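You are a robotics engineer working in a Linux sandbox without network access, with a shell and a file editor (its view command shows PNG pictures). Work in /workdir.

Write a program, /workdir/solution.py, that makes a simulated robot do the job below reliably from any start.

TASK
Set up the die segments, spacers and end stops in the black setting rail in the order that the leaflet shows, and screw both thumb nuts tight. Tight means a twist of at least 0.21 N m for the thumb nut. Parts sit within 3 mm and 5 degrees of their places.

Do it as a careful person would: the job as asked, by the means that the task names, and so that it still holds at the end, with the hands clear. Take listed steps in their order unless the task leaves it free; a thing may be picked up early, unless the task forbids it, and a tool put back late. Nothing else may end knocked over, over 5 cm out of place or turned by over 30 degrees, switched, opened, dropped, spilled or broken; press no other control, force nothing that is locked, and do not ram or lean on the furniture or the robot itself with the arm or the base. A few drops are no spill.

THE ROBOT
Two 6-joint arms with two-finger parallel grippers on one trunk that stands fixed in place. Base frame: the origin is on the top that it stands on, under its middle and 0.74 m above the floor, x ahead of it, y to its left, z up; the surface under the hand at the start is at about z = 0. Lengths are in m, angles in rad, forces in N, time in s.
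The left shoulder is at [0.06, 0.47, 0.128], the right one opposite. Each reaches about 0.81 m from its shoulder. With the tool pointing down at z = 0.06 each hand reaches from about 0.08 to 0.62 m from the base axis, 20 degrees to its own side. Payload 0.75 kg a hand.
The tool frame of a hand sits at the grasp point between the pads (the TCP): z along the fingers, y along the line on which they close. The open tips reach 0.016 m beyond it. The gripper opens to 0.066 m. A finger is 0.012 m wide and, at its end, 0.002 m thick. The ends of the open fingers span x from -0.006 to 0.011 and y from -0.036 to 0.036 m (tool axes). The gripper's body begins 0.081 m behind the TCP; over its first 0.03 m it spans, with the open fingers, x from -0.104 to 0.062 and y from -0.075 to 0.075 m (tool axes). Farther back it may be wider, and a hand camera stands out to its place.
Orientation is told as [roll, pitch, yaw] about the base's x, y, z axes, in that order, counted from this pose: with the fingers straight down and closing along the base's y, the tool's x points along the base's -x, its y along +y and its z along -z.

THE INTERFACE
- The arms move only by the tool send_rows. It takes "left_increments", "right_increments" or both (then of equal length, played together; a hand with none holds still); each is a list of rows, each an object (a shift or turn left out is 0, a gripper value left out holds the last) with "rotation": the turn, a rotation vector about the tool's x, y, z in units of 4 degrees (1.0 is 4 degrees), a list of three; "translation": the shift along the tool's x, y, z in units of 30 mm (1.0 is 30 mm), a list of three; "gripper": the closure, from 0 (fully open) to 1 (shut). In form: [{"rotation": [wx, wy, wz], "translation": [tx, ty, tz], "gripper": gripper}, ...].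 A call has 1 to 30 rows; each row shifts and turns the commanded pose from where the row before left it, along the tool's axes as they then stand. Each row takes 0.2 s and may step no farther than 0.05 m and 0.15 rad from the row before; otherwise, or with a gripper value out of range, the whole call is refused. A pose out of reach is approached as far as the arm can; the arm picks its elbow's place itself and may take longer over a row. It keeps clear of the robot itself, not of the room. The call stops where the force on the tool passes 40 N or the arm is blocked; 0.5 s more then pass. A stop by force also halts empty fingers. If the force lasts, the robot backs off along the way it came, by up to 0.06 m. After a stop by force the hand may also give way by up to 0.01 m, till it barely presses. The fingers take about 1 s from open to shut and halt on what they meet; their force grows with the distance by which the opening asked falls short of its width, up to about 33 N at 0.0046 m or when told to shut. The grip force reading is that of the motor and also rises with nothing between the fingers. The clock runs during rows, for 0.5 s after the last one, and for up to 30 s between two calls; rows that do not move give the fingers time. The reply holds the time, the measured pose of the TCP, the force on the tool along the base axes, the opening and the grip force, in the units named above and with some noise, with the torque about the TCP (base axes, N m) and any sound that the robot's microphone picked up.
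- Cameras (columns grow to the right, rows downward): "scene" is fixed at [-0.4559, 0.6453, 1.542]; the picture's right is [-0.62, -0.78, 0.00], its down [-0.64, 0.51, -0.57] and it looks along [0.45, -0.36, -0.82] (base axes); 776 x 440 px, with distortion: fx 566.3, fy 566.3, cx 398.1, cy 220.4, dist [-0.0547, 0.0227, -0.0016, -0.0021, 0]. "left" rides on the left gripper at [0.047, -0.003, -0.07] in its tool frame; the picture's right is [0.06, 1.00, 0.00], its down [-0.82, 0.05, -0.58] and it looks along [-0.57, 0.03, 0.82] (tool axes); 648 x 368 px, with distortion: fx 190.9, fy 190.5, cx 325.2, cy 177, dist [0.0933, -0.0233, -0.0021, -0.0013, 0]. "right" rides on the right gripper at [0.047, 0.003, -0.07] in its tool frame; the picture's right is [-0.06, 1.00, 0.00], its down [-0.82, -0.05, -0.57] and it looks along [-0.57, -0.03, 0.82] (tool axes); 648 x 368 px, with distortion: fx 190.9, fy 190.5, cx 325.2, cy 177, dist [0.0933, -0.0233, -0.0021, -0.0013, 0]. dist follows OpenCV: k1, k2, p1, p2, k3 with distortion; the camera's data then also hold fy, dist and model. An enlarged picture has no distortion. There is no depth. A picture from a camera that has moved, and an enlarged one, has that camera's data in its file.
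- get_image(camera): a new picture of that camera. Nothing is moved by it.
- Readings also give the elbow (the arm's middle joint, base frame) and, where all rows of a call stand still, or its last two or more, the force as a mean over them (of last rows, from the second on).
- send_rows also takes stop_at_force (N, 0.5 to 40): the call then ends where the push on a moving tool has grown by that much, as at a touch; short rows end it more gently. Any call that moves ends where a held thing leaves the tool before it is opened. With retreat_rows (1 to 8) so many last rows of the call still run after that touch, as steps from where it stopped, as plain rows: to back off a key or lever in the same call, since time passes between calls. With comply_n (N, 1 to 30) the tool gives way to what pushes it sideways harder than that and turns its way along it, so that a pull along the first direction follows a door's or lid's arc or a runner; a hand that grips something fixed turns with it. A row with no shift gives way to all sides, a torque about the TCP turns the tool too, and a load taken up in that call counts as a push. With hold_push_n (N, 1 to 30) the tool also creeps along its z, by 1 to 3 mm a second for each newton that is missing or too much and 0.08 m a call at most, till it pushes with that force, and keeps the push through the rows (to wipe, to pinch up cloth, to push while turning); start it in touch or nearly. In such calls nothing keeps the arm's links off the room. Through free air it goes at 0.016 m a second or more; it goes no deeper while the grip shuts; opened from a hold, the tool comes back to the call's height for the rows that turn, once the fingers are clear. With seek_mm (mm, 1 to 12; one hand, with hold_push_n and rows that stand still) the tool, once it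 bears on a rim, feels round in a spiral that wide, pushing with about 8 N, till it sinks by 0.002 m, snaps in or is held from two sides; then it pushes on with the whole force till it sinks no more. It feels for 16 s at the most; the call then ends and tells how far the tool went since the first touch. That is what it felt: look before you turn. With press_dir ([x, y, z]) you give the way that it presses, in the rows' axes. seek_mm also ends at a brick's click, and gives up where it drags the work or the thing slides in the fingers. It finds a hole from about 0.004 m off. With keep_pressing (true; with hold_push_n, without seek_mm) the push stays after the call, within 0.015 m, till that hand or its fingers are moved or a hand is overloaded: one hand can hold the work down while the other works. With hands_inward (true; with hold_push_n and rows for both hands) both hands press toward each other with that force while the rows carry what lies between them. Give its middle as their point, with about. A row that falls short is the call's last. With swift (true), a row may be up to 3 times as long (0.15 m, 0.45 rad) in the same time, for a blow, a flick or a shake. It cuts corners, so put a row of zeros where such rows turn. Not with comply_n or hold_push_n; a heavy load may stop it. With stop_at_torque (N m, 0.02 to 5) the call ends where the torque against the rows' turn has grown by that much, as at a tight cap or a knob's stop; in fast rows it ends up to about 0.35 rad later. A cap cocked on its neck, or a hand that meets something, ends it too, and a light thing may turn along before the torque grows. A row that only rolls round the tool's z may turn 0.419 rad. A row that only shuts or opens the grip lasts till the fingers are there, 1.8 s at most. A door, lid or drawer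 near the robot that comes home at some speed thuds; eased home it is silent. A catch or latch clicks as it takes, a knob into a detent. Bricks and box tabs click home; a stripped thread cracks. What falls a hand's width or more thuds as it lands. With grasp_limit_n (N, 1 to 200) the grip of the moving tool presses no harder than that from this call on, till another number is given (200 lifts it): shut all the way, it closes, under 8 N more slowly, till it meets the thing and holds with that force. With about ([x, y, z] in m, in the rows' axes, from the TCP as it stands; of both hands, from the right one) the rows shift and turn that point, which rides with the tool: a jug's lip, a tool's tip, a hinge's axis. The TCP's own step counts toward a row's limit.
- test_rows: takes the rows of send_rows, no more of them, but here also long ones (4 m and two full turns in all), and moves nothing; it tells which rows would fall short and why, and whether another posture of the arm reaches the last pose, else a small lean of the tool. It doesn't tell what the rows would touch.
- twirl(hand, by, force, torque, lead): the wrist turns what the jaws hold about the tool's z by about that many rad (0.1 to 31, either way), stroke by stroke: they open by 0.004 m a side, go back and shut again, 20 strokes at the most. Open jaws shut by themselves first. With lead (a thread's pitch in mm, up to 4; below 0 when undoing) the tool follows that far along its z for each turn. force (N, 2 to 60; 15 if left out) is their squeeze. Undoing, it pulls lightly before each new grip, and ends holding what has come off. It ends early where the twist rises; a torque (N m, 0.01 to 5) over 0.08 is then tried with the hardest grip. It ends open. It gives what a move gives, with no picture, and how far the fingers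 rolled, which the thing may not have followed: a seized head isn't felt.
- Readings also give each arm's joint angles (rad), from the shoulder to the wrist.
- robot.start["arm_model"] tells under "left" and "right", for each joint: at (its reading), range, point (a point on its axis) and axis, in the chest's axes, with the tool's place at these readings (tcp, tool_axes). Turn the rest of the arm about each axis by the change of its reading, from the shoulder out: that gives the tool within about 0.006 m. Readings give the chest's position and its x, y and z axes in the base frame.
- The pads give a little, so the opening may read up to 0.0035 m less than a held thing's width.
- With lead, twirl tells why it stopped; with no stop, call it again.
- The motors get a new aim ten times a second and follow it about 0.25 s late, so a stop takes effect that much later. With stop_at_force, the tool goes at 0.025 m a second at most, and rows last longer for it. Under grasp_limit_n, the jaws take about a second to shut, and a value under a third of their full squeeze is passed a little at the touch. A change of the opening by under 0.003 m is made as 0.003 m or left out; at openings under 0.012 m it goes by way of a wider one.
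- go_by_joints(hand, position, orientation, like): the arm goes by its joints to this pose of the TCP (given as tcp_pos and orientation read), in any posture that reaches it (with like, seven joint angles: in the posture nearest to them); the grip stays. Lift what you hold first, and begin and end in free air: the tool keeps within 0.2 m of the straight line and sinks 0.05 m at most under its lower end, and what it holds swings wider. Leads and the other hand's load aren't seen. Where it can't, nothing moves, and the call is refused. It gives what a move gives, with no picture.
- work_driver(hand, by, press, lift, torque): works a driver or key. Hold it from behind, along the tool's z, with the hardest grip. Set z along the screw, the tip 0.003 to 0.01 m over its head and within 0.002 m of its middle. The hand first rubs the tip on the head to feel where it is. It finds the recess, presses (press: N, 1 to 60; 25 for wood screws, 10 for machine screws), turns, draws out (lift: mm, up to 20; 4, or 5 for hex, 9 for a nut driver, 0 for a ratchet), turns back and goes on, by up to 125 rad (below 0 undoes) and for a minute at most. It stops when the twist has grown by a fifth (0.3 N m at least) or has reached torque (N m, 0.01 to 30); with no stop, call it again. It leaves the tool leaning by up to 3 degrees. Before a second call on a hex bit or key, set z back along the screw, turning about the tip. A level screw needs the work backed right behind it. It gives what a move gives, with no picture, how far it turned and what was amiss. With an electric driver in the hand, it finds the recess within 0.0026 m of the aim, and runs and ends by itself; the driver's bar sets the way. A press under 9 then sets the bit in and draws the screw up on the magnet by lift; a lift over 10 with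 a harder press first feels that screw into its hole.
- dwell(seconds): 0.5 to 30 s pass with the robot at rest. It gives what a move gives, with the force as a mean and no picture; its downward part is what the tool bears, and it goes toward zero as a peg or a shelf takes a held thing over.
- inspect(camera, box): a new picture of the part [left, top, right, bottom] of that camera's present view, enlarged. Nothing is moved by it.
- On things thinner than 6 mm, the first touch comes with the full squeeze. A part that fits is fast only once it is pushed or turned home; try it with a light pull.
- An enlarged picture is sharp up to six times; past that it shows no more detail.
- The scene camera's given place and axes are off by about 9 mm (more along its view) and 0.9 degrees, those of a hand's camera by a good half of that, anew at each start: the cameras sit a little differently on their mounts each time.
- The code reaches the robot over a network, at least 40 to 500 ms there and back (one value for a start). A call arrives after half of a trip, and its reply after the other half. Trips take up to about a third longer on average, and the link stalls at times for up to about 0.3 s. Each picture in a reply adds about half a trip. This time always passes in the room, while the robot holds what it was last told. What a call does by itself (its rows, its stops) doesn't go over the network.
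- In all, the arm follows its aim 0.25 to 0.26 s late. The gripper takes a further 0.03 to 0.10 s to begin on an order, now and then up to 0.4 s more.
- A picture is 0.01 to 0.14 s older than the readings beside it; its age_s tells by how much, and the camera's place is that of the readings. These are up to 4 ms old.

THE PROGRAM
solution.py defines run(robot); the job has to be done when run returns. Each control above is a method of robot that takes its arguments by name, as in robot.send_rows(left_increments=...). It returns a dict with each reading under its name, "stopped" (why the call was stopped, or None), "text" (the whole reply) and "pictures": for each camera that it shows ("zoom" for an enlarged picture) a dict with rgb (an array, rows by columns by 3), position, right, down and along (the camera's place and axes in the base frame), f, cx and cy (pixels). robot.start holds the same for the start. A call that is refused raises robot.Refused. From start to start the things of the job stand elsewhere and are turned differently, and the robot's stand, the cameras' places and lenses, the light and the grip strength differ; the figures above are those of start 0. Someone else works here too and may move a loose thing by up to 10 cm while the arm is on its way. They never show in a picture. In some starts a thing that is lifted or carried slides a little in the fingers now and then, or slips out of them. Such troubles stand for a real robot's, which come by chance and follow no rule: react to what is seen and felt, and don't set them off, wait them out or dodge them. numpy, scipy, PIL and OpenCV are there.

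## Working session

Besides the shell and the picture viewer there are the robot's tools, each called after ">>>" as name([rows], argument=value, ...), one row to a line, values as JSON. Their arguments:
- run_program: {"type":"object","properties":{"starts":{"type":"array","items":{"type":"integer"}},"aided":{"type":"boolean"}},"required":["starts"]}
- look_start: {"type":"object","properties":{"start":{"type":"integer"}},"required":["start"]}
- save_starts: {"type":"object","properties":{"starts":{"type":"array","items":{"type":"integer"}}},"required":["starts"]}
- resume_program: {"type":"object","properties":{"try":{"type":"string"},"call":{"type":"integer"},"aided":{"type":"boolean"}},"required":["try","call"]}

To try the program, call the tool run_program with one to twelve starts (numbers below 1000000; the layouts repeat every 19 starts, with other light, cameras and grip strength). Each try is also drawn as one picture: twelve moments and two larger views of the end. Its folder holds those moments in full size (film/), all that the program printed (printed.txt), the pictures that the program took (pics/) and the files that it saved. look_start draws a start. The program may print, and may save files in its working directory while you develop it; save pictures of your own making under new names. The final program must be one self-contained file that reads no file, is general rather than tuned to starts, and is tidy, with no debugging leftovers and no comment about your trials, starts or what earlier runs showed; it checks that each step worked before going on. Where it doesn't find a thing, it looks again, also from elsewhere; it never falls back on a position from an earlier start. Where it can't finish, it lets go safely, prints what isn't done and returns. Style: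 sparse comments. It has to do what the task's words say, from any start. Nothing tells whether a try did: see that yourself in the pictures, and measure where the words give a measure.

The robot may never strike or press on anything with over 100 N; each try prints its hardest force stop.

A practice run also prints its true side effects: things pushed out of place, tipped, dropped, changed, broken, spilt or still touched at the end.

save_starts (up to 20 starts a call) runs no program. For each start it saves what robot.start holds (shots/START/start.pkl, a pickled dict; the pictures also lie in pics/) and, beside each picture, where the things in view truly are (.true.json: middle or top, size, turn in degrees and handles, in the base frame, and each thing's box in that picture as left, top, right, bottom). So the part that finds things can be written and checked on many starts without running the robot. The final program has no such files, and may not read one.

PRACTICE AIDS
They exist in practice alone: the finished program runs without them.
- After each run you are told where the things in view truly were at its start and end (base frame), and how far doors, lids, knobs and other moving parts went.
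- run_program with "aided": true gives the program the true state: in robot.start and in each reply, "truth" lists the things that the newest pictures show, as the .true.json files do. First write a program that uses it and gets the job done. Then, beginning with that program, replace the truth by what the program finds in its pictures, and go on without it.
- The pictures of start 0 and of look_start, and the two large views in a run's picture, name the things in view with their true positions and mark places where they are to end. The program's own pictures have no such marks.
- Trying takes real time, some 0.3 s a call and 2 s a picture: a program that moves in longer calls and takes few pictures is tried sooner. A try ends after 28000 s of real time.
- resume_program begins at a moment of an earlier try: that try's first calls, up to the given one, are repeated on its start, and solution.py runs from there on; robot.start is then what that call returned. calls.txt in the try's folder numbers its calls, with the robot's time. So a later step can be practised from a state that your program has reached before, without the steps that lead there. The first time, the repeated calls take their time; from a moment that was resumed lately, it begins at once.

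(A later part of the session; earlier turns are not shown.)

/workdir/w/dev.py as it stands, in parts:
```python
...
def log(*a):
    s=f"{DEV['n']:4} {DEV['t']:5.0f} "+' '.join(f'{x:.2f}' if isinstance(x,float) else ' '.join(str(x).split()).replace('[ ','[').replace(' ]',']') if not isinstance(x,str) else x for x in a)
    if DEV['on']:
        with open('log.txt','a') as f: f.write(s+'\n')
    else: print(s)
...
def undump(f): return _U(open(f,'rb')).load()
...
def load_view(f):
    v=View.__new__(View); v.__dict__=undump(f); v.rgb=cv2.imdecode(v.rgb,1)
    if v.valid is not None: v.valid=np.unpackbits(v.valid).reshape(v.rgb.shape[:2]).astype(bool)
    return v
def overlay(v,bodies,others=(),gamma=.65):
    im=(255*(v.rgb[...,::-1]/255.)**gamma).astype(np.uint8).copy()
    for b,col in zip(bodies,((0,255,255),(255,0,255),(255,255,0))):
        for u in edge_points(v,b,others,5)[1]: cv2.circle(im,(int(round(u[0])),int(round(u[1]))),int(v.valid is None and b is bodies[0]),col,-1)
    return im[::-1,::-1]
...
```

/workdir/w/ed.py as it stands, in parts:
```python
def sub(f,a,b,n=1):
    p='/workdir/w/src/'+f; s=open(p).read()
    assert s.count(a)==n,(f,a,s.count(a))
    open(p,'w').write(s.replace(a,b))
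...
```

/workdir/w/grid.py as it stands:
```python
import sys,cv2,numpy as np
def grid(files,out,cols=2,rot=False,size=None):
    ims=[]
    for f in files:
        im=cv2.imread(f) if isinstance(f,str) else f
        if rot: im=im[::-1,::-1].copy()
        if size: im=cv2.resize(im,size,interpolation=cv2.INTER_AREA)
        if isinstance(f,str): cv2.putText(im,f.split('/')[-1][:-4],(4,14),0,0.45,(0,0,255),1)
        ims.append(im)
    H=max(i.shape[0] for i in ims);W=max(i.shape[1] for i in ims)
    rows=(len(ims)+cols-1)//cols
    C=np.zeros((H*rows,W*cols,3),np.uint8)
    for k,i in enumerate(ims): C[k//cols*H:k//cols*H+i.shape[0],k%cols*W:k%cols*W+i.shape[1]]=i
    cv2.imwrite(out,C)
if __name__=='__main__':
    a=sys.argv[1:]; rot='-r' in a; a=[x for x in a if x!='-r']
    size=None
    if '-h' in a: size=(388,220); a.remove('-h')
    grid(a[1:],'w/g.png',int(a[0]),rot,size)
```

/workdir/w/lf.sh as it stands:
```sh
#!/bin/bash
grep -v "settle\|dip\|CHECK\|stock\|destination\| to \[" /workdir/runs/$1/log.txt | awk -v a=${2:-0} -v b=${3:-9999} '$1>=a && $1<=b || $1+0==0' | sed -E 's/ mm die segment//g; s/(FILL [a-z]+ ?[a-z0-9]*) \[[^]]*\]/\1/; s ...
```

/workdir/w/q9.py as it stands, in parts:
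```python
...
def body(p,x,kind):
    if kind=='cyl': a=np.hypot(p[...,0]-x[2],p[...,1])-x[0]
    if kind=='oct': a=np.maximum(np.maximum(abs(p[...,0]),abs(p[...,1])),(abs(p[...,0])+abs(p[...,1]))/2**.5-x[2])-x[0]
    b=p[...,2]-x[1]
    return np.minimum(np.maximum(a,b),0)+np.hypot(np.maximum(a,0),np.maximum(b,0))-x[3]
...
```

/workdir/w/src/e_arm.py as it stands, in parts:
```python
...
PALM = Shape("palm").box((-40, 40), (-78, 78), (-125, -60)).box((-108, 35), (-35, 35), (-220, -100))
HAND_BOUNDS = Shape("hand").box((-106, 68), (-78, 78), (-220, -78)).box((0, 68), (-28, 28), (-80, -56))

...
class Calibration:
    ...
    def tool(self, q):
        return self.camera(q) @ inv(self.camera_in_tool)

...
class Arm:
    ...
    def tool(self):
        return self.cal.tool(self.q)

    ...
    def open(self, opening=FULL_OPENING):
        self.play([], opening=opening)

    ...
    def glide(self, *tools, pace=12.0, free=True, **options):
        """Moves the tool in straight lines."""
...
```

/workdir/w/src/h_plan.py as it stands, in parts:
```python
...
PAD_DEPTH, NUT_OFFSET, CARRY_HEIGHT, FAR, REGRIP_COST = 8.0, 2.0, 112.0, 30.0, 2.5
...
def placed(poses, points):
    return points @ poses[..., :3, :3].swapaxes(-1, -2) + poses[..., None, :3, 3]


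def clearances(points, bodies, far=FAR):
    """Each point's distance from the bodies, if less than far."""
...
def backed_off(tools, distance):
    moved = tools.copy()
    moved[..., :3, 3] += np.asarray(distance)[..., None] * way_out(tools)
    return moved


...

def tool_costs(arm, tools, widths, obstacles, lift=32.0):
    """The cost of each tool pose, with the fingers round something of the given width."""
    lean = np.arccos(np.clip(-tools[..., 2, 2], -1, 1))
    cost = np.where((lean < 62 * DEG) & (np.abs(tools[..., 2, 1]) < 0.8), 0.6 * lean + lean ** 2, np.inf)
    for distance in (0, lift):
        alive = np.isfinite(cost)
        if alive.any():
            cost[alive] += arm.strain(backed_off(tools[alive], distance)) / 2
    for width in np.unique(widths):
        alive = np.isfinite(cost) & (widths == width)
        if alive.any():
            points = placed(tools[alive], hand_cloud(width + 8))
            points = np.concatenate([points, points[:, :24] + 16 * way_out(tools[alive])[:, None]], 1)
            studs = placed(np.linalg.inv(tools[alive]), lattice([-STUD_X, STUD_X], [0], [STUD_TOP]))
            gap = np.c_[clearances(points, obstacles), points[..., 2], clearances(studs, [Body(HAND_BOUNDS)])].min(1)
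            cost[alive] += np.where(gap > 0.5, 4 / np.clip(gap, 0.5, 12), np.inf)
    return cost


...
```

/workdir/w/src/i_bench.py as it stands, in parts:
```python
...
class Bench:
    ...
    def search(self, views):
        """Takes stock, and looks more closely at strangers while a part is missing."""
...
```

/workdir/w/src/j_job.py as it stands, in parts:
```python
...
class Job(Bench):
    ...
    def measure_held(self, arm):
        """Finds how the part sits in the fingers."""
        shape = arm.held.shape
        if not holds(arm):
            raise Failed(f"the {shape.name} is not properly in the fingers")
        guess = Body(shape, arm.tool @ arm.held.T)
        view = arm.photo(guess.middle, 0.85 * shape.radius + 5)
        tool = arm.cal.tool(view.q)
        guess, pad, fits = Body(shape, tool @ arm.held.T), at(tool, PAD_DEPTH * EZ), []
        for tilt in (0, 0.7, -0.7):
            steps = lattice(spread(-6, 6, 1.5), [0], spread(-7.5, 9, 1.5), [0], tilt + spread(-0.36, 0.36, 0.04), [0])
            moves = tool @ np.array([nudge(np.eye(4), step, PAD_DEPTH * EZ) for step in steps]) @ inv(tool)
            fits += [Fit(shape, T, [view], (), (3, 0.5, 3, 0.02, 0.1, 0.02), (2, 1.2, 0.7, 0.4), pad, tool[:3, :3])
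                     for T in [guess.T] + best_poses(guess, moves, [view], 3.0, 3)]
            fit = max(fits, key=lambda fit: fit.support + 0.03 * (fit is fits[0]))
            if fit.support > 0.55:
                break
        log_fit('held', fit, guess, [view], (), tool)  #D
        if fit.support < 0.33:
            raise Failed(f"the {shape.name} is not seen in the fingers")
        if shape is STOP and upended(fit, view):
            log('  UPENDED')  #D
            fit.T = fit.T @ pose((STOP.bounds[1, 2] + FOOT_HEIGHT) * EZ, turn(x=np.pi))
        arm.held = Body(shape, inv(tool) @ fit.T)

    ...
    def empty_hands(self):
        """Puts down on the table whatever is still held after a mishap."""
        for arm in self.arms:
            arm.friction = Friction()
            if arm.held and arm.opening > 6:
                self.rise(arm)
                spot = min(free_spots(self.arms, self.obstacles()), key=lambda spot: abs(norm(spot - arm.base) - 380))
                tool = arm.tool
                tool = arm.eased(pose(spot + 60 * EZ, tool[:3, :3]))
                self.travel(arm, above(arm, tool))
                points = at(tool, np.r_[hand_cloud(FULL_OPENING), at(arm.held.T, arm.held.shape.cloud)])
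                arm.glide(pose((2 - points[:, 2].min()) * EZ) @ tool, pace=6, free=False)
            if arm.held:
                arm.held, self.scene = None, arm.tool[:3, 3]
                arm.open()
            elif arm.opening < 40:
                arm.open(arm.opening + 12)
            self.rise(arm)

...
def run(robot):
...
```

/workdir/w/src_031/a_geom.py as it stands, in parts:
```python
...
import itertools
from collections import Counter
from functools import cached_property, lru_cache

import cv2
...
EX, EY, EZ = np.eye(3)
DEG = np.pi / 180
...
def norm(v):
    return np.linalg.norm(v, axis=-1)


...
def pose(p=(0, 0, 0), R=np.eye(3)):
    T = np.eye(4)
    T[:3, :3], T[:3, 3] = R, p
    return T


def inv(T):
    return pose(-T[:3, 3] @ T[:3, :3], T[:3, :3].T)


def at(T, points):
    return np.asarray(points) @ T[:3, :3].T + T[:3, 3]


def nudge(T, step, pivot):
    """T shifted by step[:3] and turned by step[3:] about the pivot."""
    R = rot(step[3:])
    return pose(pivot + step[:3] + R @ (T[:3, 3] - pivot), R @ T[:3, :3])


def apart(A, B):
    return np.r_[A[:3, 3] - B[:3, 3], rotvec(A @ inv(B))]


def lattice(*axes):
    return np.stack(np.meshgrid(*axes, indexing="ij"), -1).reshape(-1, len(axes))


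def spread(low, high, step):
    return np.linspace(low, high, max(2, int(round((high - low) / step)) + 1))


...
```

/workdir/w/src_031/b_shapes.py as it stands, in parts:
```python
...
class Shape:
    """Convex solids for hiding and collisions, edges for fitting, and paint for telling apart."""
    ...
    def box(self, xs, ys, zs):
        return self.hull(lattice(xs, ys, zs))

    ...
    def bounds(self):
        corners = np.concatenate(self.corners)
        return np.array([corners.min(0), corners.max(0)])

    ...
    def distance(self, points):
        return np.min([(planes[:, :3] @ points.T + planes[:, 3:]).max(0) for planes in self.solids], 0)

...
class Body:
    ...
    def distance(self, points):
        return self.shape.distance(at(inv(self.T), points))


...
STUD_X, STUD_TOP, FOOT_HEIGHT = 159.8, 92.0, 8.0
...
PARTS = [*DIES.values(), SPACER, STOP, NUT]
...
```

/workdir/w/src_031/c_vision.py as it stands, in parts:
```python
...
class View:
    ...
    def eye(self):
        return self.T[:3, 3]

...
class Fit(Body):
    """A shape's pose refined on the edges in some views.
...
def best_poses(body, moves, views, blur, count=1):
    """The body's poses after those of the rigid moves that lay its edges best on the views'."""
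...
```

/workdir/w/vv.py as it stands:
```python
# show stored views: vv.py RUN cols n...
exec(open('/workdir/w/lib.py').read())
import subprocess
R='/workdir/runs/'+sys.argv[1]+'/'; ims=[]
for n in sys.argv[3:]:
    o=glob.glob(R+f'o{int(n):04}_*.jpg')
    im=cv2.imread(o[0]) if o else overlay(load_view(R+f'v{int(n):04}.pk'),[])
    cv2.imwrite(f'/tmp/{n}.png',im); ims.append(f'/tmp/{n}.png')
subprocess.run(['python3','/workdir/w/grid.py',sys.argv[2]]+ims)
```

```bash
cd /workdir && w/lf.sh 035_start21 508 600 150 | grep -v STOP; awk '$1>=555 && $1<=571' runs/035_start21/calls.log | sed -E 's/ q \[.*\] w/ w/'; echo; w/lf.sh 035_start20 455 520 150 | grep -v STOP;  awk '$1>=480 && $1<=485' runs/035_start20/calls.log | sed -E 's/ q \[.*\] w/ w/'; w/lf.sh 035_start21 956 985 150
```

```text
 508 838 SELFDROP blue 15
 510 841 TROUBLE the blue 15 is not properly in the fingers
 520 854 identify blue 15 m [-404.1 98. 12.8] up [0. -1. -0.1] sup 0.63 paint 1.06 merit 13922 rival 0.00 upright
 520 854 FILL blue 15 from [-404.1 98. 12.8] up [0. -1. -0.1]
 520 854 picking left cost 11.50 grip z [-0. -1. -0.] y [-1. 0. 0.]
 525 868 refit blue 15 m n 166 sup 0.78 moved [0.1 -0.1 -0.3] [0. -0. -0.3] at [-403.9 97.9 12.5]
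 527 871 gripped 14.60 15.00
 529 874 held blue 15 m n 270 sup 0.87 moved [-1. 0. -1.7] [0.1 -0.6 -0.3] at [-402.5 97.5 128.1]
 532 882 held blue 15 m n 238 sup 0.87 moved [-0. -0.1 -0.] [0.2 0. 0.] at [27.9 -157.3 32.3]
 538 889 set down [-0. -0.5 -0.5 -0.1 -0.1 0.]
 541 892 refit blue 15 m n 220 sup 0.87 moved [1.8 0.6 -0.5] [0.7 0.1 0.] at [25.7 -161.9 11.7]
 541 892 FILL blue 15 from [25.7 -161.9 11.7] up [-0.3 0.9 -0.1]
 541 892 picking right cost 7.83 grip z [-0. -0.8 -0.6] y [-1. 0. 0.]
 548 913 refit blue 15 m n 216 sup 0.86 moved [-0.4 0.4 0.4] [-0.6 -0.2 0.1] at [25.3 -161.4 12.2]
 552 919 gripped 14.40 15.00
 554 921 held blue 15 m n 252 sup 0.88 moved [0.9 -0. -1.2] [-0.2 -0.1 0.2] at [25. -161.9 121.3]
 557 929 held blue 15 m n 142 sup 0.46 moved [-1.9 -0.2 -5.] [-0.4 22.2 -0.7] at [138.3 -150.4 59.2]
 560 937 TROUBLE the right arm: stopped in row 7 (right hand): the force on the tool passed its limit at 40 N (the readings are from after the stop)
 563 946 TROUBLE the right arm: stopped in row 19 (right hand): the force on the tool passed its limit at 51 N (the readings are from after the stop)
 566 954 TROUBLE the right arm: stopped in row 20 (right hand): the force on the tool passed its limit at 52 N (the readings are from after the stop)
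 569 962 TROUBLE the right arm: stopped in row 17 (right hand): the held thing left the tool
 581 983 identify blue 15 m [171.4 -186. 12.5] up [0.6 -0.8 -0.1] sup 0.66 paint 0.94 merit 12566 rival 0.00 upright
 581 983 FILL blue 15 from [171.4 -186. 12.5] up [0.6 -0.8 -0.1]
 581 983 picking right cost 8.52 grip z [-0. -0.9 -0.5] y [1. -0. 0.]
 586 995 refit blue 15 m n 206 sup 0.90 moved [0.1 0.5 -0.2] [0.2 0.1 -0.] at [171.4 -185.5 12.3]
 591 1002 gripped 14.40 15.00
 593 1004 held blue 15 m n 179 sup 0.90 moved [2.6 0.1 0.1] [-0.4 1.8 0.3] at [169.3 -186.5 125.7]
 597 1017 held blue 15 m n 185 sup 0.91 moved [-0.7 -0. 2.] [0.2 -5.5 -0.2] at [146.4 -151.4 46.4]
555 927.1 right send_rows [136.84, -150.94, 159.46] w 14.4 31.3 F [4.0, 10.2, -1.8]
556 929.4 right send_rows [135.05, -149.81, 71.41] w 13.7 31.1 F [0.8, 4.6, 19.1]
557 929.4 right inspect [135.05, -149.81, 71.41] w 13.7 None F [0.8, 4.6, 19.1]
558 932.1 right send_rows [137.39, -151.6, 154.25] w 13.7 31.2 F [-0.1, -0.2, -6.1]
559 935.0 right send_rows [250.77, -153.12, 152.04] w 13.7 31.2 F [3.7, 5.1, -1.3]
560 937.1 right send_rows [252.53, -151.15, 71.42] w 13.7 30.9 F [-0.1, -1.5, 4.3]
561 939.1 right send_rows [252.84, -149.74, 153.91] w 13.7 30.6 F [-0.7, 0.7, -6.0]
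562 941.3 right send_rows [145.64, -150.66, 155.84] w 13.7 31.0 F [-3.7, -6.5, -1.0]
563 945.8 right send_rows [145.73, -151.73, 71.1] w 13.7 31.5 F [-1.0, -1.5, 1.7]
564 947.8 right send_rows [144.86, -150.86, 154.2] w 13.7 31.2 F [-0.1, 0.5, -5.6]
565 949.4 right send_rows [144.01, -150.45, 157.07] w 13.7 31.3 F [-1.5, -2.2, -1.7]
566 954.0 right send_rows [146.01, -150.56, 71.07] w 13.7 31.2 F [-0.6, -1.3, 2.9]
567 956.0 right send_rows [145.03, -151.11, 154.06] w 13.7 31.3 F [-0.6, 0.0, -5.5]
568 957.6 right send_rows [143.41, -150.19, 157.32] w 13.7 31.3 F [-4.1, -5.9, -4.2]
569 961.7 right send_rows [144.7, -148.92, 77.57] w 0.0 24.2 F [-0.6, -0.3, 0.7]
570 963.5 right send_rows [144.8, -149.02, 77.47] w 66.0 0.1 F [1.1, 0.5, 0.6]
571 965.2 right send_rows [145.15, -148.98, 130.03] w 66.0 0.0 F [-0.3, 0.5, -4.2]

 457 845 identify yellow 40 [-357.2 -119.6 12.] up [-1. 0.1 -0.1] sup 0.63 paint 0.90 merit 23045 rival 0.65 upright
 457 845 FILL yellow 40 from [-357.2 -119.6 12.] up [-1. 0.1 -0.1]
 457 845 picking left cost 11.08 grip z [-0. -1. 0.2] y [1. -0. 0.]
 463 862 refit yellow 40 n 319 sup 0.63 moved [-0.2 0.2 0.2] [-0.1 0.4 0.1] at [-357.4 -119.4 12.2]
 466 867 gripped 39.70 40.00
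 468 869 held yellow 40 n 367 sup 0.63 moved [-1.5 0. -1.] [-0. 0.3 0.1] at [-356.4 -119.1 125.5]
 471 878 held yellow 40 n 367 sup 0.69 moved [-0.1 0.1 -0.1] [-0.6 -2.3 -0.2] at [-314.1 -147.2 26.2]
 474 882 set down [0.9 -0.5 0.2 -0.1 -0.6 0.1]
 477 885 refit yellow 40 n 329 sup 0.64 moved [0. 1.1 -0.2] [0.3 -0.8 0.] at [-311. -146.1 11.7]
 477 885 FILL yellow 40 from [-311. -146.1 11.7] up [1. 0.2 -0.1]
 477 885 picking left cost 7.34 grip z [-0. -0.8 -0.6] y [1. -0. 0.]
 483 896 refit yellow 40 n 291 sup 0.84 moved [-0.7 0.2 0.3] [-0. 0.6 0.] at [-311.7 -145.9 12.]
 484 898 TROUBLE the left arm: stopped in row 3 (left hand): the force on the tool passed its limit at 45 N (the readings are from after the stop)
 494 912 FILL yellow 40 from [-311.7 -145.9 12.] up [1. 0.2 -0.1]
 494 912 picking left cost 7.32 grip z [-0. -0.8 -0.6] y [1. -0. 0.]
 499 925 refit yellow 40 n 293 sup 0.82 moved [0.3 -0. -0.2] [-0. 0. -0.1] at [-311.5 -145.9 11.8]
 500 927 TROUBLE the left arm: stopped in row 3 (left hand): the force on the tool passed its limit at 45 N (the readings are from after the stop)
 510 940 FILL yellow 40 from [-311.5 -145.9 11.8] up [1. 0.2 -0.1]
 510 940 picking left cost 10.98 grip z [-0. -1. 0.2] y [1. -0. 0.]
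 515 954 refit yellow 40 n 325 sup 0.63 moved [0. 0.1 -0.1] [0.1 -0.4 -0.] at [-311.4 -145.8 11.7]
 518 959 gripped 39.70 40.00
 520 961 held yellow 40 n 376 sup 0.70 moved [-1.4 0.2 -2.] [-0.5 -1.9 -0.2] at [-313.4 -145.6 123.2]
480 892.9 left get_image [-295.11, -142.27, 123.28] w 63.7 None F [-2.4, 6.7, -0.5]
481 894.4 left send_rows [-295.01, -142.27, 123.48] w 53.7 0.0 F [-2.5, 4.7, -0.6]
482 896.0 left send_rows [-287.9, -140.99, 60.91] w 53.7 0.1 F [0.9, 3.5, 34.5]
483 896.0 left inspect [-287.9, -140.99, 60.91] w 53.7 None F [0.9, 3.5, 34.5]
484 897.9 left send_rows [-287.7, -140.78, 60.71] w 53.7 0.1 F [0.0, 2.7, 3.0]
485 899.7 left send_rows [-287.68, -139.72, 128.17] w 53.7 0.0 F [0.0, -0.4, -5.2]
 956 1576 refit end stop n 102 sup 0.75 moved [-0.1 -0.2 0.1] [-0.3 0.1 0.] at [-160. 0.2 47.5]
 956 1576 refit thumb nut n 95 sup 0.80 moved [-0.4 -0.2 -0.2] [-0.3 0.1 0.] at [-159.4 -0.6 83.7]
 956 1576 refit yellow 40 n 414 sup 0.76 moved [-0.9 -1.2 -0.1] [0.2 -0.5 -0.2] at [-121.8 -0.4 43.5]
 956 1576 refit yellow 15 n 304 sup 0.62 moved [-0.9 0.3 0.1] [0. -0.3 -0.2] at [-94. 0.1 43.1]
 956 1576 refit yellow 25 n 334 sup 0.76 moved [-0.9 0.5 -0.4] [-0.1 0.4 0.] at [-74.8 0.3 42.7]
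 956 1576 refit spacer n 112 sup 0.62 moved [-1.3 0.2 -0.1] [-0.6 0.3 -0.1] at [-52.2 0.1 33.9]
 956 1576 refit blue 25 m n 325 sup 0.69 moved [-0.7 -0.8 0.5] [0.1 -0.6 -0.3] at [-29.2 -0.4 43.8]
 956 1576 refit blue 40 m n 412 sup 0.67 moved [-1.2 -0.4 0.4] [-0.1 0.1 -0.2] at [3.5 -0.1 44.1]
 956 1576 refit blue 15 m n 211 sup 0.65 moved [-0.2 -0.5 0.5] [0.3 -0.1 -0.] at [30.5 0.1 43.7]
 956 1576 refit spacer n 114 sup 0.72 moved [0.1 -0.5 0.3] [-0.7 0.2 -0.2] at [48.9 -0.3 34.4]
 956 1576 refit green 15 n 201 sup 0.67 moved [-0.6 -0.4 -0.3] [0.3 -0.2 0.7] at [66.2 -0. 42.9]
 956 1576 refit green 25 n 284 sup 0.80 moved [-0.6 -0.1 0.1] [0.1 0.7 -0.] at [86. -0. 43.8]
 956 1576 refit green 40 n 267 sup 0.77 moved [0.3 -0.4 -0.] [0.2 -0.2 0.1] at [120. -0.8 43.5]
 956 1576 refit end stop n 104 sup 0.93 moved [0.2 -0.5 -0.6] [-0.1 -0.1 0.] at [160.6 -0.5 47.]
 956 1576 refit thumb nut n 94 sup 0.91 moved [-0.1 -0.2 0.1] [0. -0.1 -0.1] at [160.1 -0.2 84.]
 956 1576 AUDIT [-0.2 0.4 -0.6 -0.4 -1.3 -1.4 -1. -0.9 -1.6 -0.8 -1.1 -1.3 -0. 0.8 0.3]
 956 1576 FILL green 25 from [86. -0. 43.8] up [0. -0. 1.]
 956 1576 picking right cost 1.60 grip z [0. 0. -1.] y [0. 1. 0.]
 961 1583 refit green 25 n 136 sup 0.96 moved [0.3 0.4 0.] [-0.2 0.1 0.1] at [86.3 0.4 43.8]
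 964 1588 gripped 23.50 24.00
 969 1592 refit green 25 n 131 sup 0.98 moved [0.7 0.2 0.6] [1.4 -0.2 0.] at [88.3 0.5 44.4]
 969 1592 PLACED green 25 [0.9 0.2 0.6]
 984 1618 refit end stop n 95 sup 0.82 moved [-0. 0. -0.3] [0.1 0.1 0.] at [-160. 0.2 47.2]
 984 1618 refit thumb nut n 95 sup 0.81 moved [-0.1 -0. -0.1] [-0. 0.3 -0.] at [-159.5 -0.6 83.7]
 984 1618 refit yellow 40 n 353 sup 0.83 moved [-0.2 0.1 -0.4] [-0.1 0.3 0.3] at [-122. -0.3 43.1]
 984 1618 refit yellow 15 n 274 sup 0.67 moved [0.1 0.2 -0.4] [-0. 0.2 0.2] at [-93.9 0.3 42.7]
 984 1618 refit yellow 25 n 319 sup 0.75 moved [0.2 0.2 -0.4] [-0.1 -0.6 -0.3] at [-74.6 0.5 42.3]
 984 1618 refit spacer n 107 sup 0.71 moved [0. 0.1 -0.1] [-0.1 -0.1 -0.] at [-52.2 0.2 33.7]
 984 1618 refit blue 25 m n 315 sup 0.67 moved [0.3 -0. 0.1] [-0.2 -0.3 0.] at [-28.9 -0.4 44.]
 984 1618 refit blue 40 m n 384 sup 0.69 moved [0. 0.1 0.1] [0.1 0.2 0.3] at [3.5 0.1 44.2]
 984 1618 refit blue 15 m n 228 sup 0.65 moved [0.2 0.1 0.3] [0.2 -0.1 -0.3] at [30.6 0.2 44.]
 984 1618 refit spacer n 110 sup 0.83 moved [0. 0. 0.1] [0.3 0.6 -0.] at [48.9 -0.2 34.6]
 984 1618 refit green 15 n 222 sup 0.68 moved [0.1 -0.2 0.2] [-0.4 -0.3 -0.2] at [66.2 -0.2 43.1]
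 984 1618 refit green 40 n 233 sup 0.76 moved [0.9 -0.1 0.1] [-0.1 -0.5 -0.1] at [120.8 -0.8 43.7]
 984 1618 refit end stop n 100 sup 0.96 moved [0.1 0. -0.1] [0. -0. -0.1] at [160.7 -0.4 46.9]
 984 1618 refit thumb nut n 94 sup 0.90 moved [0.1 0. 0.1] [0. 0.1 -0.] at [160.2 -0.2 84.1]
 984 1618 refit green 25 n 263 sup 0.81 moved [-0.2 -1. -0.2] [-1.1 -0.6 0.5] at [88. -0.4 44.2]
 984 1618 AUDIT [-0.2 0.3 -0.8 -0.3 -1.1 -1.4 -0.7 -0.9 -1.4 -0.8 -1. 0.7 0.8 0.9 0.4]
 985 1623 END []
```

```bash
cd /workdir && export OMP_NUM_THREADS=1 OPENBLAS_NUM_THREADS=1 && python3 w/vv.py 035_start21 2 554 557 && cp w/g.png w/g1.png && python3 w/vv.py 035_start20 2 480 483 && awk '$1>=481 && $1<=484' runs/035_start20/calls.log; w/lf.sh 035_start20 295 457 130 | grep -v "STOP\|refit\|held\|gripped"; grep stock runs/035_start20/log.txt | awk '$1>=440 && $1<=510' | cut -c1-250
```

```text
481 894.4 left send_rows [-295.01, -142.27, 123.48] q [-1.1794, 0.2008, 1.8984, 0.1467, 1.872, 0.1997] c [-1.1792, 0.2061, 1.8712, 0.1528, 1.8816, 0.1892] w 53.7 0.0 F [-2.5, 4.7, -0.6]
482 896.0 left send_rows [-287.9, -140.99, 60.91] q [-1.1855, 0.3034, 1.964, 0.1408, 1.6524, 0.1453] c [-1.1815, 0.3525, 1.9636, 0.1442, 1.6529, 0.147] w 53.7 0.1 F [0.9, 3.5, 34.5]
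483 896.0 left inspect [-287.9, -140.99, 60.91] q [-1.1855, 0.3034, 1.964, 0.1408, 1.6524, 0.1453] c [-1.1815, 0.3525, 1.9636, 0.1442, 1.6529, 0.147] w 53.7 None F [0.9, 3.5, 34.5]
484 897.9 left send_rows [-287.7, -140.78, 60.71] q [-1.1844, 0.3033, 1.9638, 0.14, 1.6508, 0.1468] c [-1.1784, 0.3907, 1.9707, 0.1469, 1.6632, 0.1487] w 53.7 0.1 F [0.0, 2.7, 3.0]
 315 572 identify yellow 40 [-362.8 -96.3 11.9] up [-1. -0.1 -0.1] sup 0.61 paint 0.97 merit 22979 rival 0.63 upright
 315 572 FILL yellow 40 from [-362.8 -96.3 11.9] up [-1. -0.1 -0.1]
 315 572 picking left cost 1.34 grip z [0.2 0. -1.] y [0. 1. 0.]
 332 606 set down [0.7 0.7 -0.1 0.1 -0.2 -0.1]
 335 609 FILL yellow 40 from [-362.8 -96.3 11.9] up [-1. -0.1 -0.1]
 335 609 picking left cost 0.71 grip z [0. 0. -1.] y [0. 1. 0.]
 352 638 set down [1.5 1.7 0.1 0.2 0. 0.1]
 355 642 FILL yellow 40 from [-362.8 -96.3 11.9] up [-1. -0.1 -0.1]
 355 642 picking left cost 2.43 grip z [0.3 0. -0.9] y [0. 1. 0.]
 371 671 set down [0.2 0.7 -0.4 0. -0.4 0.1]
 374 674 FILL yellow 40 from [-362.8 -96.3 11.9] up [-1. -0.1 -0.1]
 374 674 picking left cost 6.41 grip z [-0.3 -0.9 0.2] y [-0.9 0.3 -0.1] CRAMPED [-0.3 7.7 37.9]
 384 699 TROUBLE the fingers missed the yellow 40
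 394 713 identify yellow 40 [-362.6 -86.1 12.] up [-1. 0. -0.1] sup 0.55 paint 0.93 merit 18254 rival 0.68 upright
 394 713 FILL yellow 40 from [-362.6 -86.1 12.] up [-1. 0. -0.1]
 394 713 picking left cost 14.06 grip z [0.7 -0.7 0.3] y [0.2 -0.2 -0.9] CRAMPED [9.1 5. 30.8]
 405 742 TROUBLE the fingers missed the yellow 40
 415 757 identify yellow 40 [-362.9 -86.9 11.8] up [-1. 0. -0.1] sup 0.64 paint 0.92 merit 23514 rival 0.62 upright
 415 757 FILL yellow 40 from [-362.9 -86.9 11.8] up [-1. 0. -0.1]
 415 757 picking left cost 14.59 grip z [0.7 -0.7 0.3] y [0.2 -0.2 -0.9] CRAMPED [9.1 5. 30.8]
 431 787 TROUBLE the fingers missed the yellow 40
 441 802 identify yellow 40 [-362.7 -87.5 12.] up [-1. 0. -0.1] sup 0.60 paint 0.88 merit 21884 rival 0.61 upright
 441 802 FILL yellow 40 from [-362.7 -87.5 12.] up [-1. 0. -0.1]
 441 802 DRAG left [-357.3 -86.1 41.9] [0. 0. -1.] [8.8 -44.1 0.]
 457 845 identify yellow 40 [-357.2 -119.6 12.] up [-1. 0.1 -0.1] sup 0.63 paint 0.90 merit 23045 rival 0.65 upright
 457 845 FILL yellow 40 from [-357.2 -119.6 12.] up [-1. 0.1 -0.1]
 457 845 picking left cost 11.08 grip z [-0. -1. 0.2] y [1. -0. 0.]
 441   802   stock 18 missing [] strangers [(array([-293.1, 1.6, 31.5]), 104.0), (array([-341.9, 0.7, 32.2]), 106.5), (array([-206.3, -14.6, 53.6]), 31.5)]
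 457   845   stock 18 missing [] strangers []
 494   912   stock 18 missing [] strangers []
 510   940   stock 18 missing [] strangers []
```

View /workdir/w/g1.png

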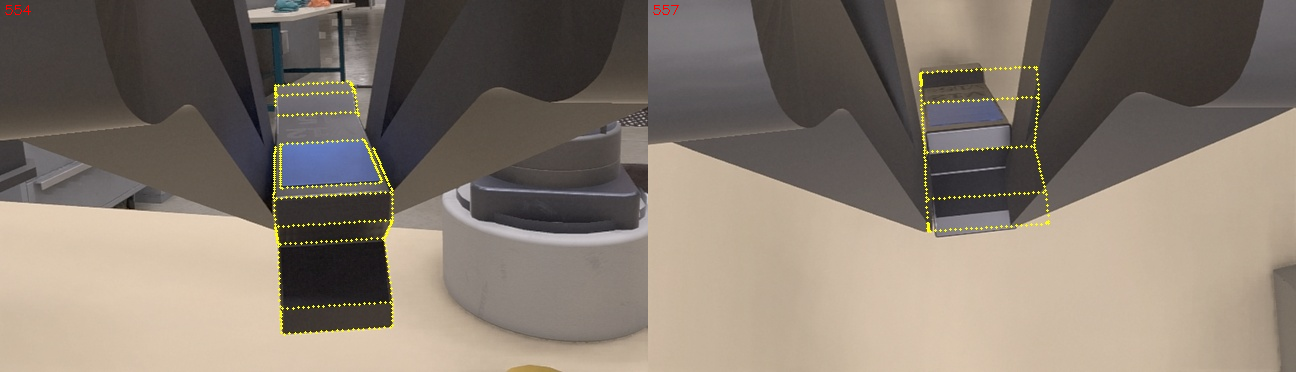

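View /workdir/w/g.png

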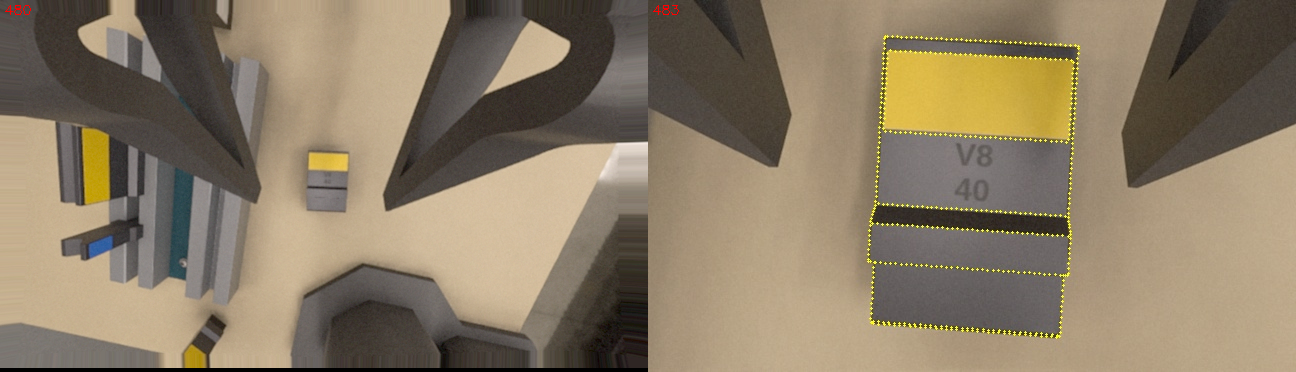

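```bash
cd /workdir && export OMP_NUM_THREADS=1 OPENBLAS_NUM_THREADS=1 && cat > w/r15.py <<'E'
exec(open('/workdir/w/lib.py').read())
import re
job=undump('/workdir/runs/035_start20/c0477.pk'); arm=job.arms[0]; T=arm.cal.tool(np.array([-1.1855, 0.3034, 1.964, 0.1408, 1.6524, 0.1453]))
for p in job.parts:
    P=at(inv(T),at(p.T,p.shape.cloud)); d=HAND_BOUNDS.distance(P)
    if d.min()<15: print(p.shape.name,p.middle,d.min(),P[d.argmin()],P[d<0].min(0) if (d<0).any() else '',P[d<0].max(0) if (d<0).any() else '')
def held(guess,view,tool,passes):
    shape=guess.shape; pad=at(tool,PAD_DEPTH*EZ); fits=[]
    for slid,tilt in passes:
        steps = lattice(spread(-6, 6, 1.5), [0], spread(-7.5, 9, 1.5), [0], tilt + spread(-0.36, 0.36, 0.04), [0])
        moves = backed_off(tool,-slid) @ np.array([nudge(np.eye(4), step, PAD_DEPTH * EZ) for step in steps]) @ inv(tool)
        fits += [Fit(shape, T, [view], (), (3, 0.5, 3, 0.02, 0.1, 0.02), (2, 1.2, 0.7, 0.4), pad, tool[:3, :3]) for T in [guess.T] + best_poses(guess, moves, [view], 3.0, 3)]
        fit = max(fits, key=lambda fit: fit.support + 0.03 * (fit is fits[0]))
        if fit.support>.55: break
    return fit
n=0; ims=[]
for lg in sorted(glob.glob('/workdir/runs/02[39]*/log.txt')+glob.glob('/workdir/runs/03*/log.txt')):
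    R=lg[:-7]
    for l in open(lg):
        m=re.search(r'^\s*(\d+).* held .* sup (\S+)',l)
        if not m: continue
        n+=1
        if float(m[2])>.55: continue
        k=int(m[1]); d=undump(f'{R}f{k:04}_held.pk'); v=load_view(f'{R}v{k:04}.pk'); t=time.time()
        f=held(d['guess'],v,v.tool,list(itertools.product((0,13),(0,.7,-.7))))
        print(R[-12:],k,f.shape.name[:9],m[2],round(f.support,2),apart(f.T,d['fit'].T)/[1,1,1,DEG,DEG,DEG],round(time.time()-t,1))
        if norm(f.middle-d['fit'].middle)>2: cv2.imwrite(f'/tmp/{k}.png',overlay(v,[f])); ims.append(f'/tmp/{k}.png')
print(n)
import subprocess; subprocess.run(['python3','/workdir/w/grid.py','2']+ims[:6])
E
python3 w/r15.py
```

```text
yellow 15 mm die segment [-131.2 -120.2   30.3] 2.6073545632822004 [-108.6   -0.7 -101.9]  
029_start20/ 524 yellow 40 0.51 0.51 [-0.  -0.  -0.  -0.   0.1  0. ] 1.1
029_start20/ 527 yellow 40 0.34 0.38 [-4.8  0.6 -2.1  4.7 31.4  0.5] 1.1
029_start20/ 531 yellow 40 0.36 0.36 [-12.4   2.1 -16.3 -14.1 -78.1   0.6] 0.9
029_start20/ 536 yellow 40 0.34 0.35 [  2.8   4.1 -18.7   1.9  -1.7  -0.1] 1.0
034_start92/ 814 green 25  0.29 0.29 [ 0.2 -0.1 -0.1 -0.1 -0.6  0.4] 0.8
035_start20/ 1157 green 40  0.53 0.53 [ 0.  0. -0.  0. -0. -0.] 0.8
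035_start21/ 557 blue 15 m 0.46 0.65 [ -4.2   0.  -25.5   2.9  17.5   0.7] 0.5
764
```

View /workdir/w/g.png

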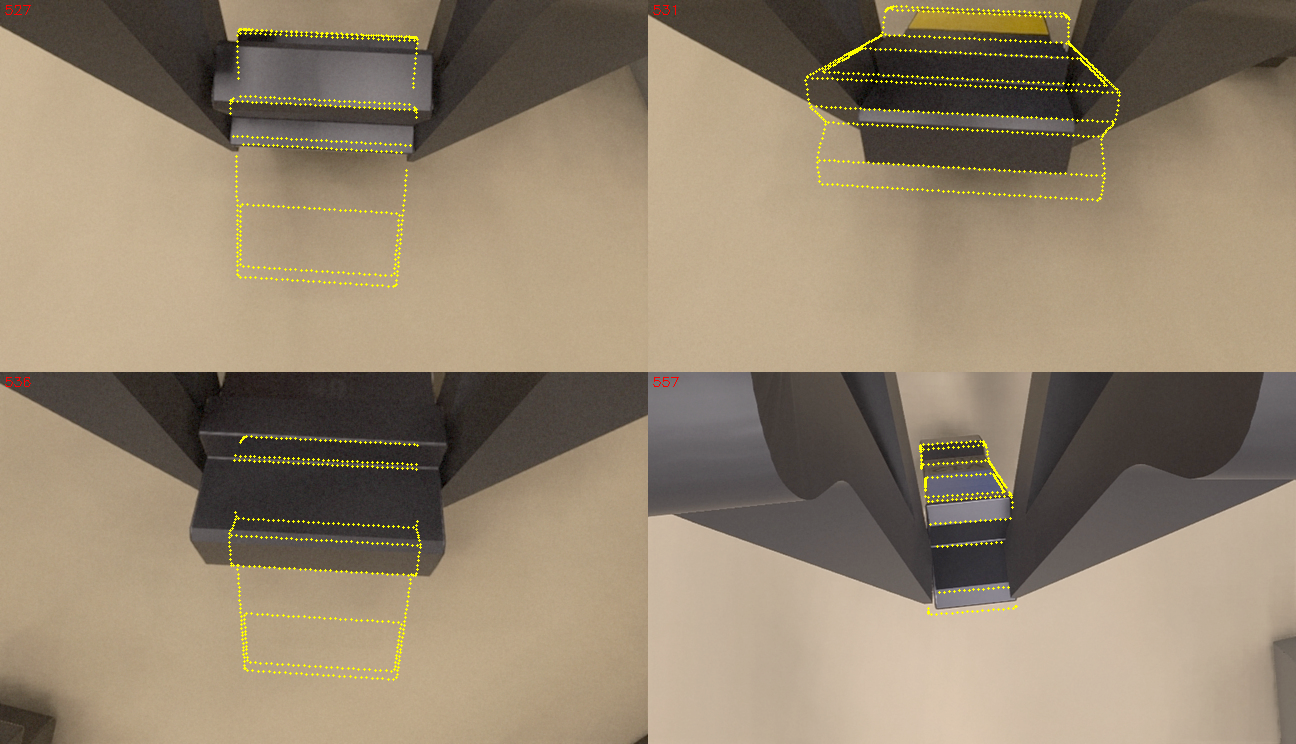

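```bash
cd /workdir && export OMP_NUM_THREADS=1 OPENBLAS_NUM_THREADS=1 && python3 - <<'E'
exec(open('/workdir/w/ed.py').read())
sub('j_job.py','for tilt in (0, 0.7, -0.7):','for slid, tilt in itertools.product((0, 13), (0, 0.7, -0.7, 1.4, -1.4)):')
sub('j_job.py','''            moves = tool @ np.array([nudge(np.eye(4), step, PAD_DEPTH * EZ) for step in steps]) @ inv(tool)
''','''            moves = backed_off(tool, -slid) @ [nudge(np.eye(4), step, PAD_DEPTH * EZ) for step in steps] @ inv(tool)
''')
sub('j_job.py','if fit.support < 0.33:','if fit.support < 0.44:')
sub('j_job.py','''                arm.glide(pose((2 - points[:, 2].min()) * EZ) @ tool, pace=6, free=False)
''','''                with suppress(Failed):
                    arm.glide(pose((2 - points[:, 2].min()) * EZ) @ tool, pace=5, free=False, stop_at_force=25)
''')
sub('a_geom.py','from collections import Counter\n','from collections import Counter\nfrom contextlib import suppress\n')
sub('h_plan.py','''            studs = placed(np.linalg.inv(tools[alive]), lattice([-STUD_X, STUD_X], [0], [STUD_TOP]))
            gap = np.c_[clearances(points, obstacles), points[..., 2], clearances(studs, [Body(HAND_BOUNDS)])].min(1)
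''','''            jutting = placed(np.linalg.inv(tools[alive]), peaks(obstacles))
            gap = np.c_[clearances(points, obstacles), points[..., 2], clearances(jutting, [Body(HAND_BOUNDS)])].min(1)
''')
sub('h_plan.py','''def tool_costs(''','''def peaks(obstacles):
    """The tops of the studs and parts, which are slim enough to get between the points round the hand."""
    corners = [at(body.T, lattice(*body.shape.bounds.T)) for body in obstacles if body.shape in PARTS]
    points = np.vstack([lattice([-STUD_X, STUD_X], [0], [STUD_TOP]), *corners])
    return points[points[:, 2] > 35]


def tool_costs(''')
sub('e_arm.py','HAND_BOUNDS = Shape("hand").box((-106, 68), (-78, 78), (-220, -78)).box((0, 68), (-28, 28), (-80, -56))','HAND_BOUNDS = Shape("hand").box((-110, 68), (-78, 78), (-220, -78)).box((0, 68), (-28, 28), (-80, -56))')
E
sed -i 's/(0,.7,-.7))/(0,.7,-.7,1.4,-1.4))/' w/r15.py; python3 w/r15.py; cat runs/0[123]*/log.txt | grep " held " | sed -E 's/.* held (.{9}).* sup (\S+).*/\2/' | sort -n | uniq -c | head -30 | tr '\n' ';'; w/lf.sh 029_start20 1012 9999 130 | tail -12; tail -5 runs/029_start20/calls.log | sed -E 's/ q \[.*\] w/ w/'
```

```text
yellow 15 mm die segment [-131.2 -120.2   30.3] -1.3926454367177996 [-108.6   -0.7 -101.9] [-110.   -12.4 -103.5] [-108.6   -0.7 -101.9]
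029_start20/ 524 yellow 40 0.51 0.74 [-0.3 -7.2 17.5 88.7 -3.  -0.9] 0.7
029_start20/ 527 yellow 40 0.34 0.63 [ 14.7  -2.6  12.9  15.4 102.2   2. ] 0.7
029_start20/ 531 yellow 40 0.36 0.53 [14.7 -2.8 10.3 12.  61.9 -0.4] 1.4
029_start20/ 536 yellow 40 0.34 0.79 [  8.    9.8   5.7 -41.4  33.5   0.9] 0.7
034_start92/ 814 green 25  0.29 0.29 [ 0.2 -0.1 -0.1 -0.1 -0.6  0.4] 1.3
035_start20/ 1157 green 40  0.53 0.53 [ 0.  0. -0.  0. -0. -0.] 1.4
035_start21/ 557 blue 15 m 0.46 0.65 [ -4.2   0.  -25.5   2.9  17.5   0.7] 0.7
764
      1 <run_path>.Failed: the right arm was stopped on the way up: stopped in row 8 (right hand): the held thing left the tool; the commanded pose is now the measured one;      1 0.28;      2 0.29;      2 0.34;      2 0.36;      3 0.38;      1 0.42;      1 0.43;      1 0.46;      1 0.48;      1 0.49;      1 0.51;      1 0.52;      2 0.53;      2 0.56;      2 0.57;      3 0.59;      2 0.60;      2 0.61;      4 0.63;      1 0.64;      1 0.65;      8 0.66;      4 0.67;     12 0.68;      3 0.69;      9 0.70;      9 0.71;      9 0.72;      9 0.73;1051 1875 FILL green 15 from [409. -82.3 7.8] up [1. -0.2 0.]
1051 1875 TROUBLE the green 15 cannot be reached
1061 1906 FILL green 15 from [409. -82.3 7.8] up [1. -0.2 0.]
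1061 1906 TROUBLE the green 15 cannot be reached
1071 1936 FILL green 15 from [409. -82.3 7.8] up [1. -0.2 0.]
1071 1936 TROUBLE the green 15 cannot be reached
1081 1967 FILL green 15 from [409. -82.3 7.8] up [1. -0.2 0.]
1081 1967 TROUBLE the green 15 cannot be reached
1090 1991 FILL green 15 from [409. -82.3 7.8] up [1. -0.2 0.]
1090 1991 TROUBLE the green 15 cannot be reached
1090 1991 TROUBLE no more headway is made
1091 2006 END ['green 15', 'green 25', 'green 40', 'end stop', 'thumb nut']
1087 1986.1 right inspect [313.27, -82.7, 149.26] w 65.9 None F [-5.9, -4.9, -3.4]
1088 1990.7 right send_rows [416.86, 9.89, 149.97] w 65.9 0.1 F [-6.6, 1.2, -2.8]
1089 1990.7 right get_image [416.86, 9.89, 149.97] w 65.9 None F [-6.6, 1.2, -2.8]
1090 1990.7 right inspect [416.86, 9.89, 149.97] w 65.9 None F [-6.6, 1.2, -2.8]
1091 2006.0 right send_rows [569.55, -38.77, 228.25] w 65.9 0.1 F [0.3, 1.5, -3.5]
```

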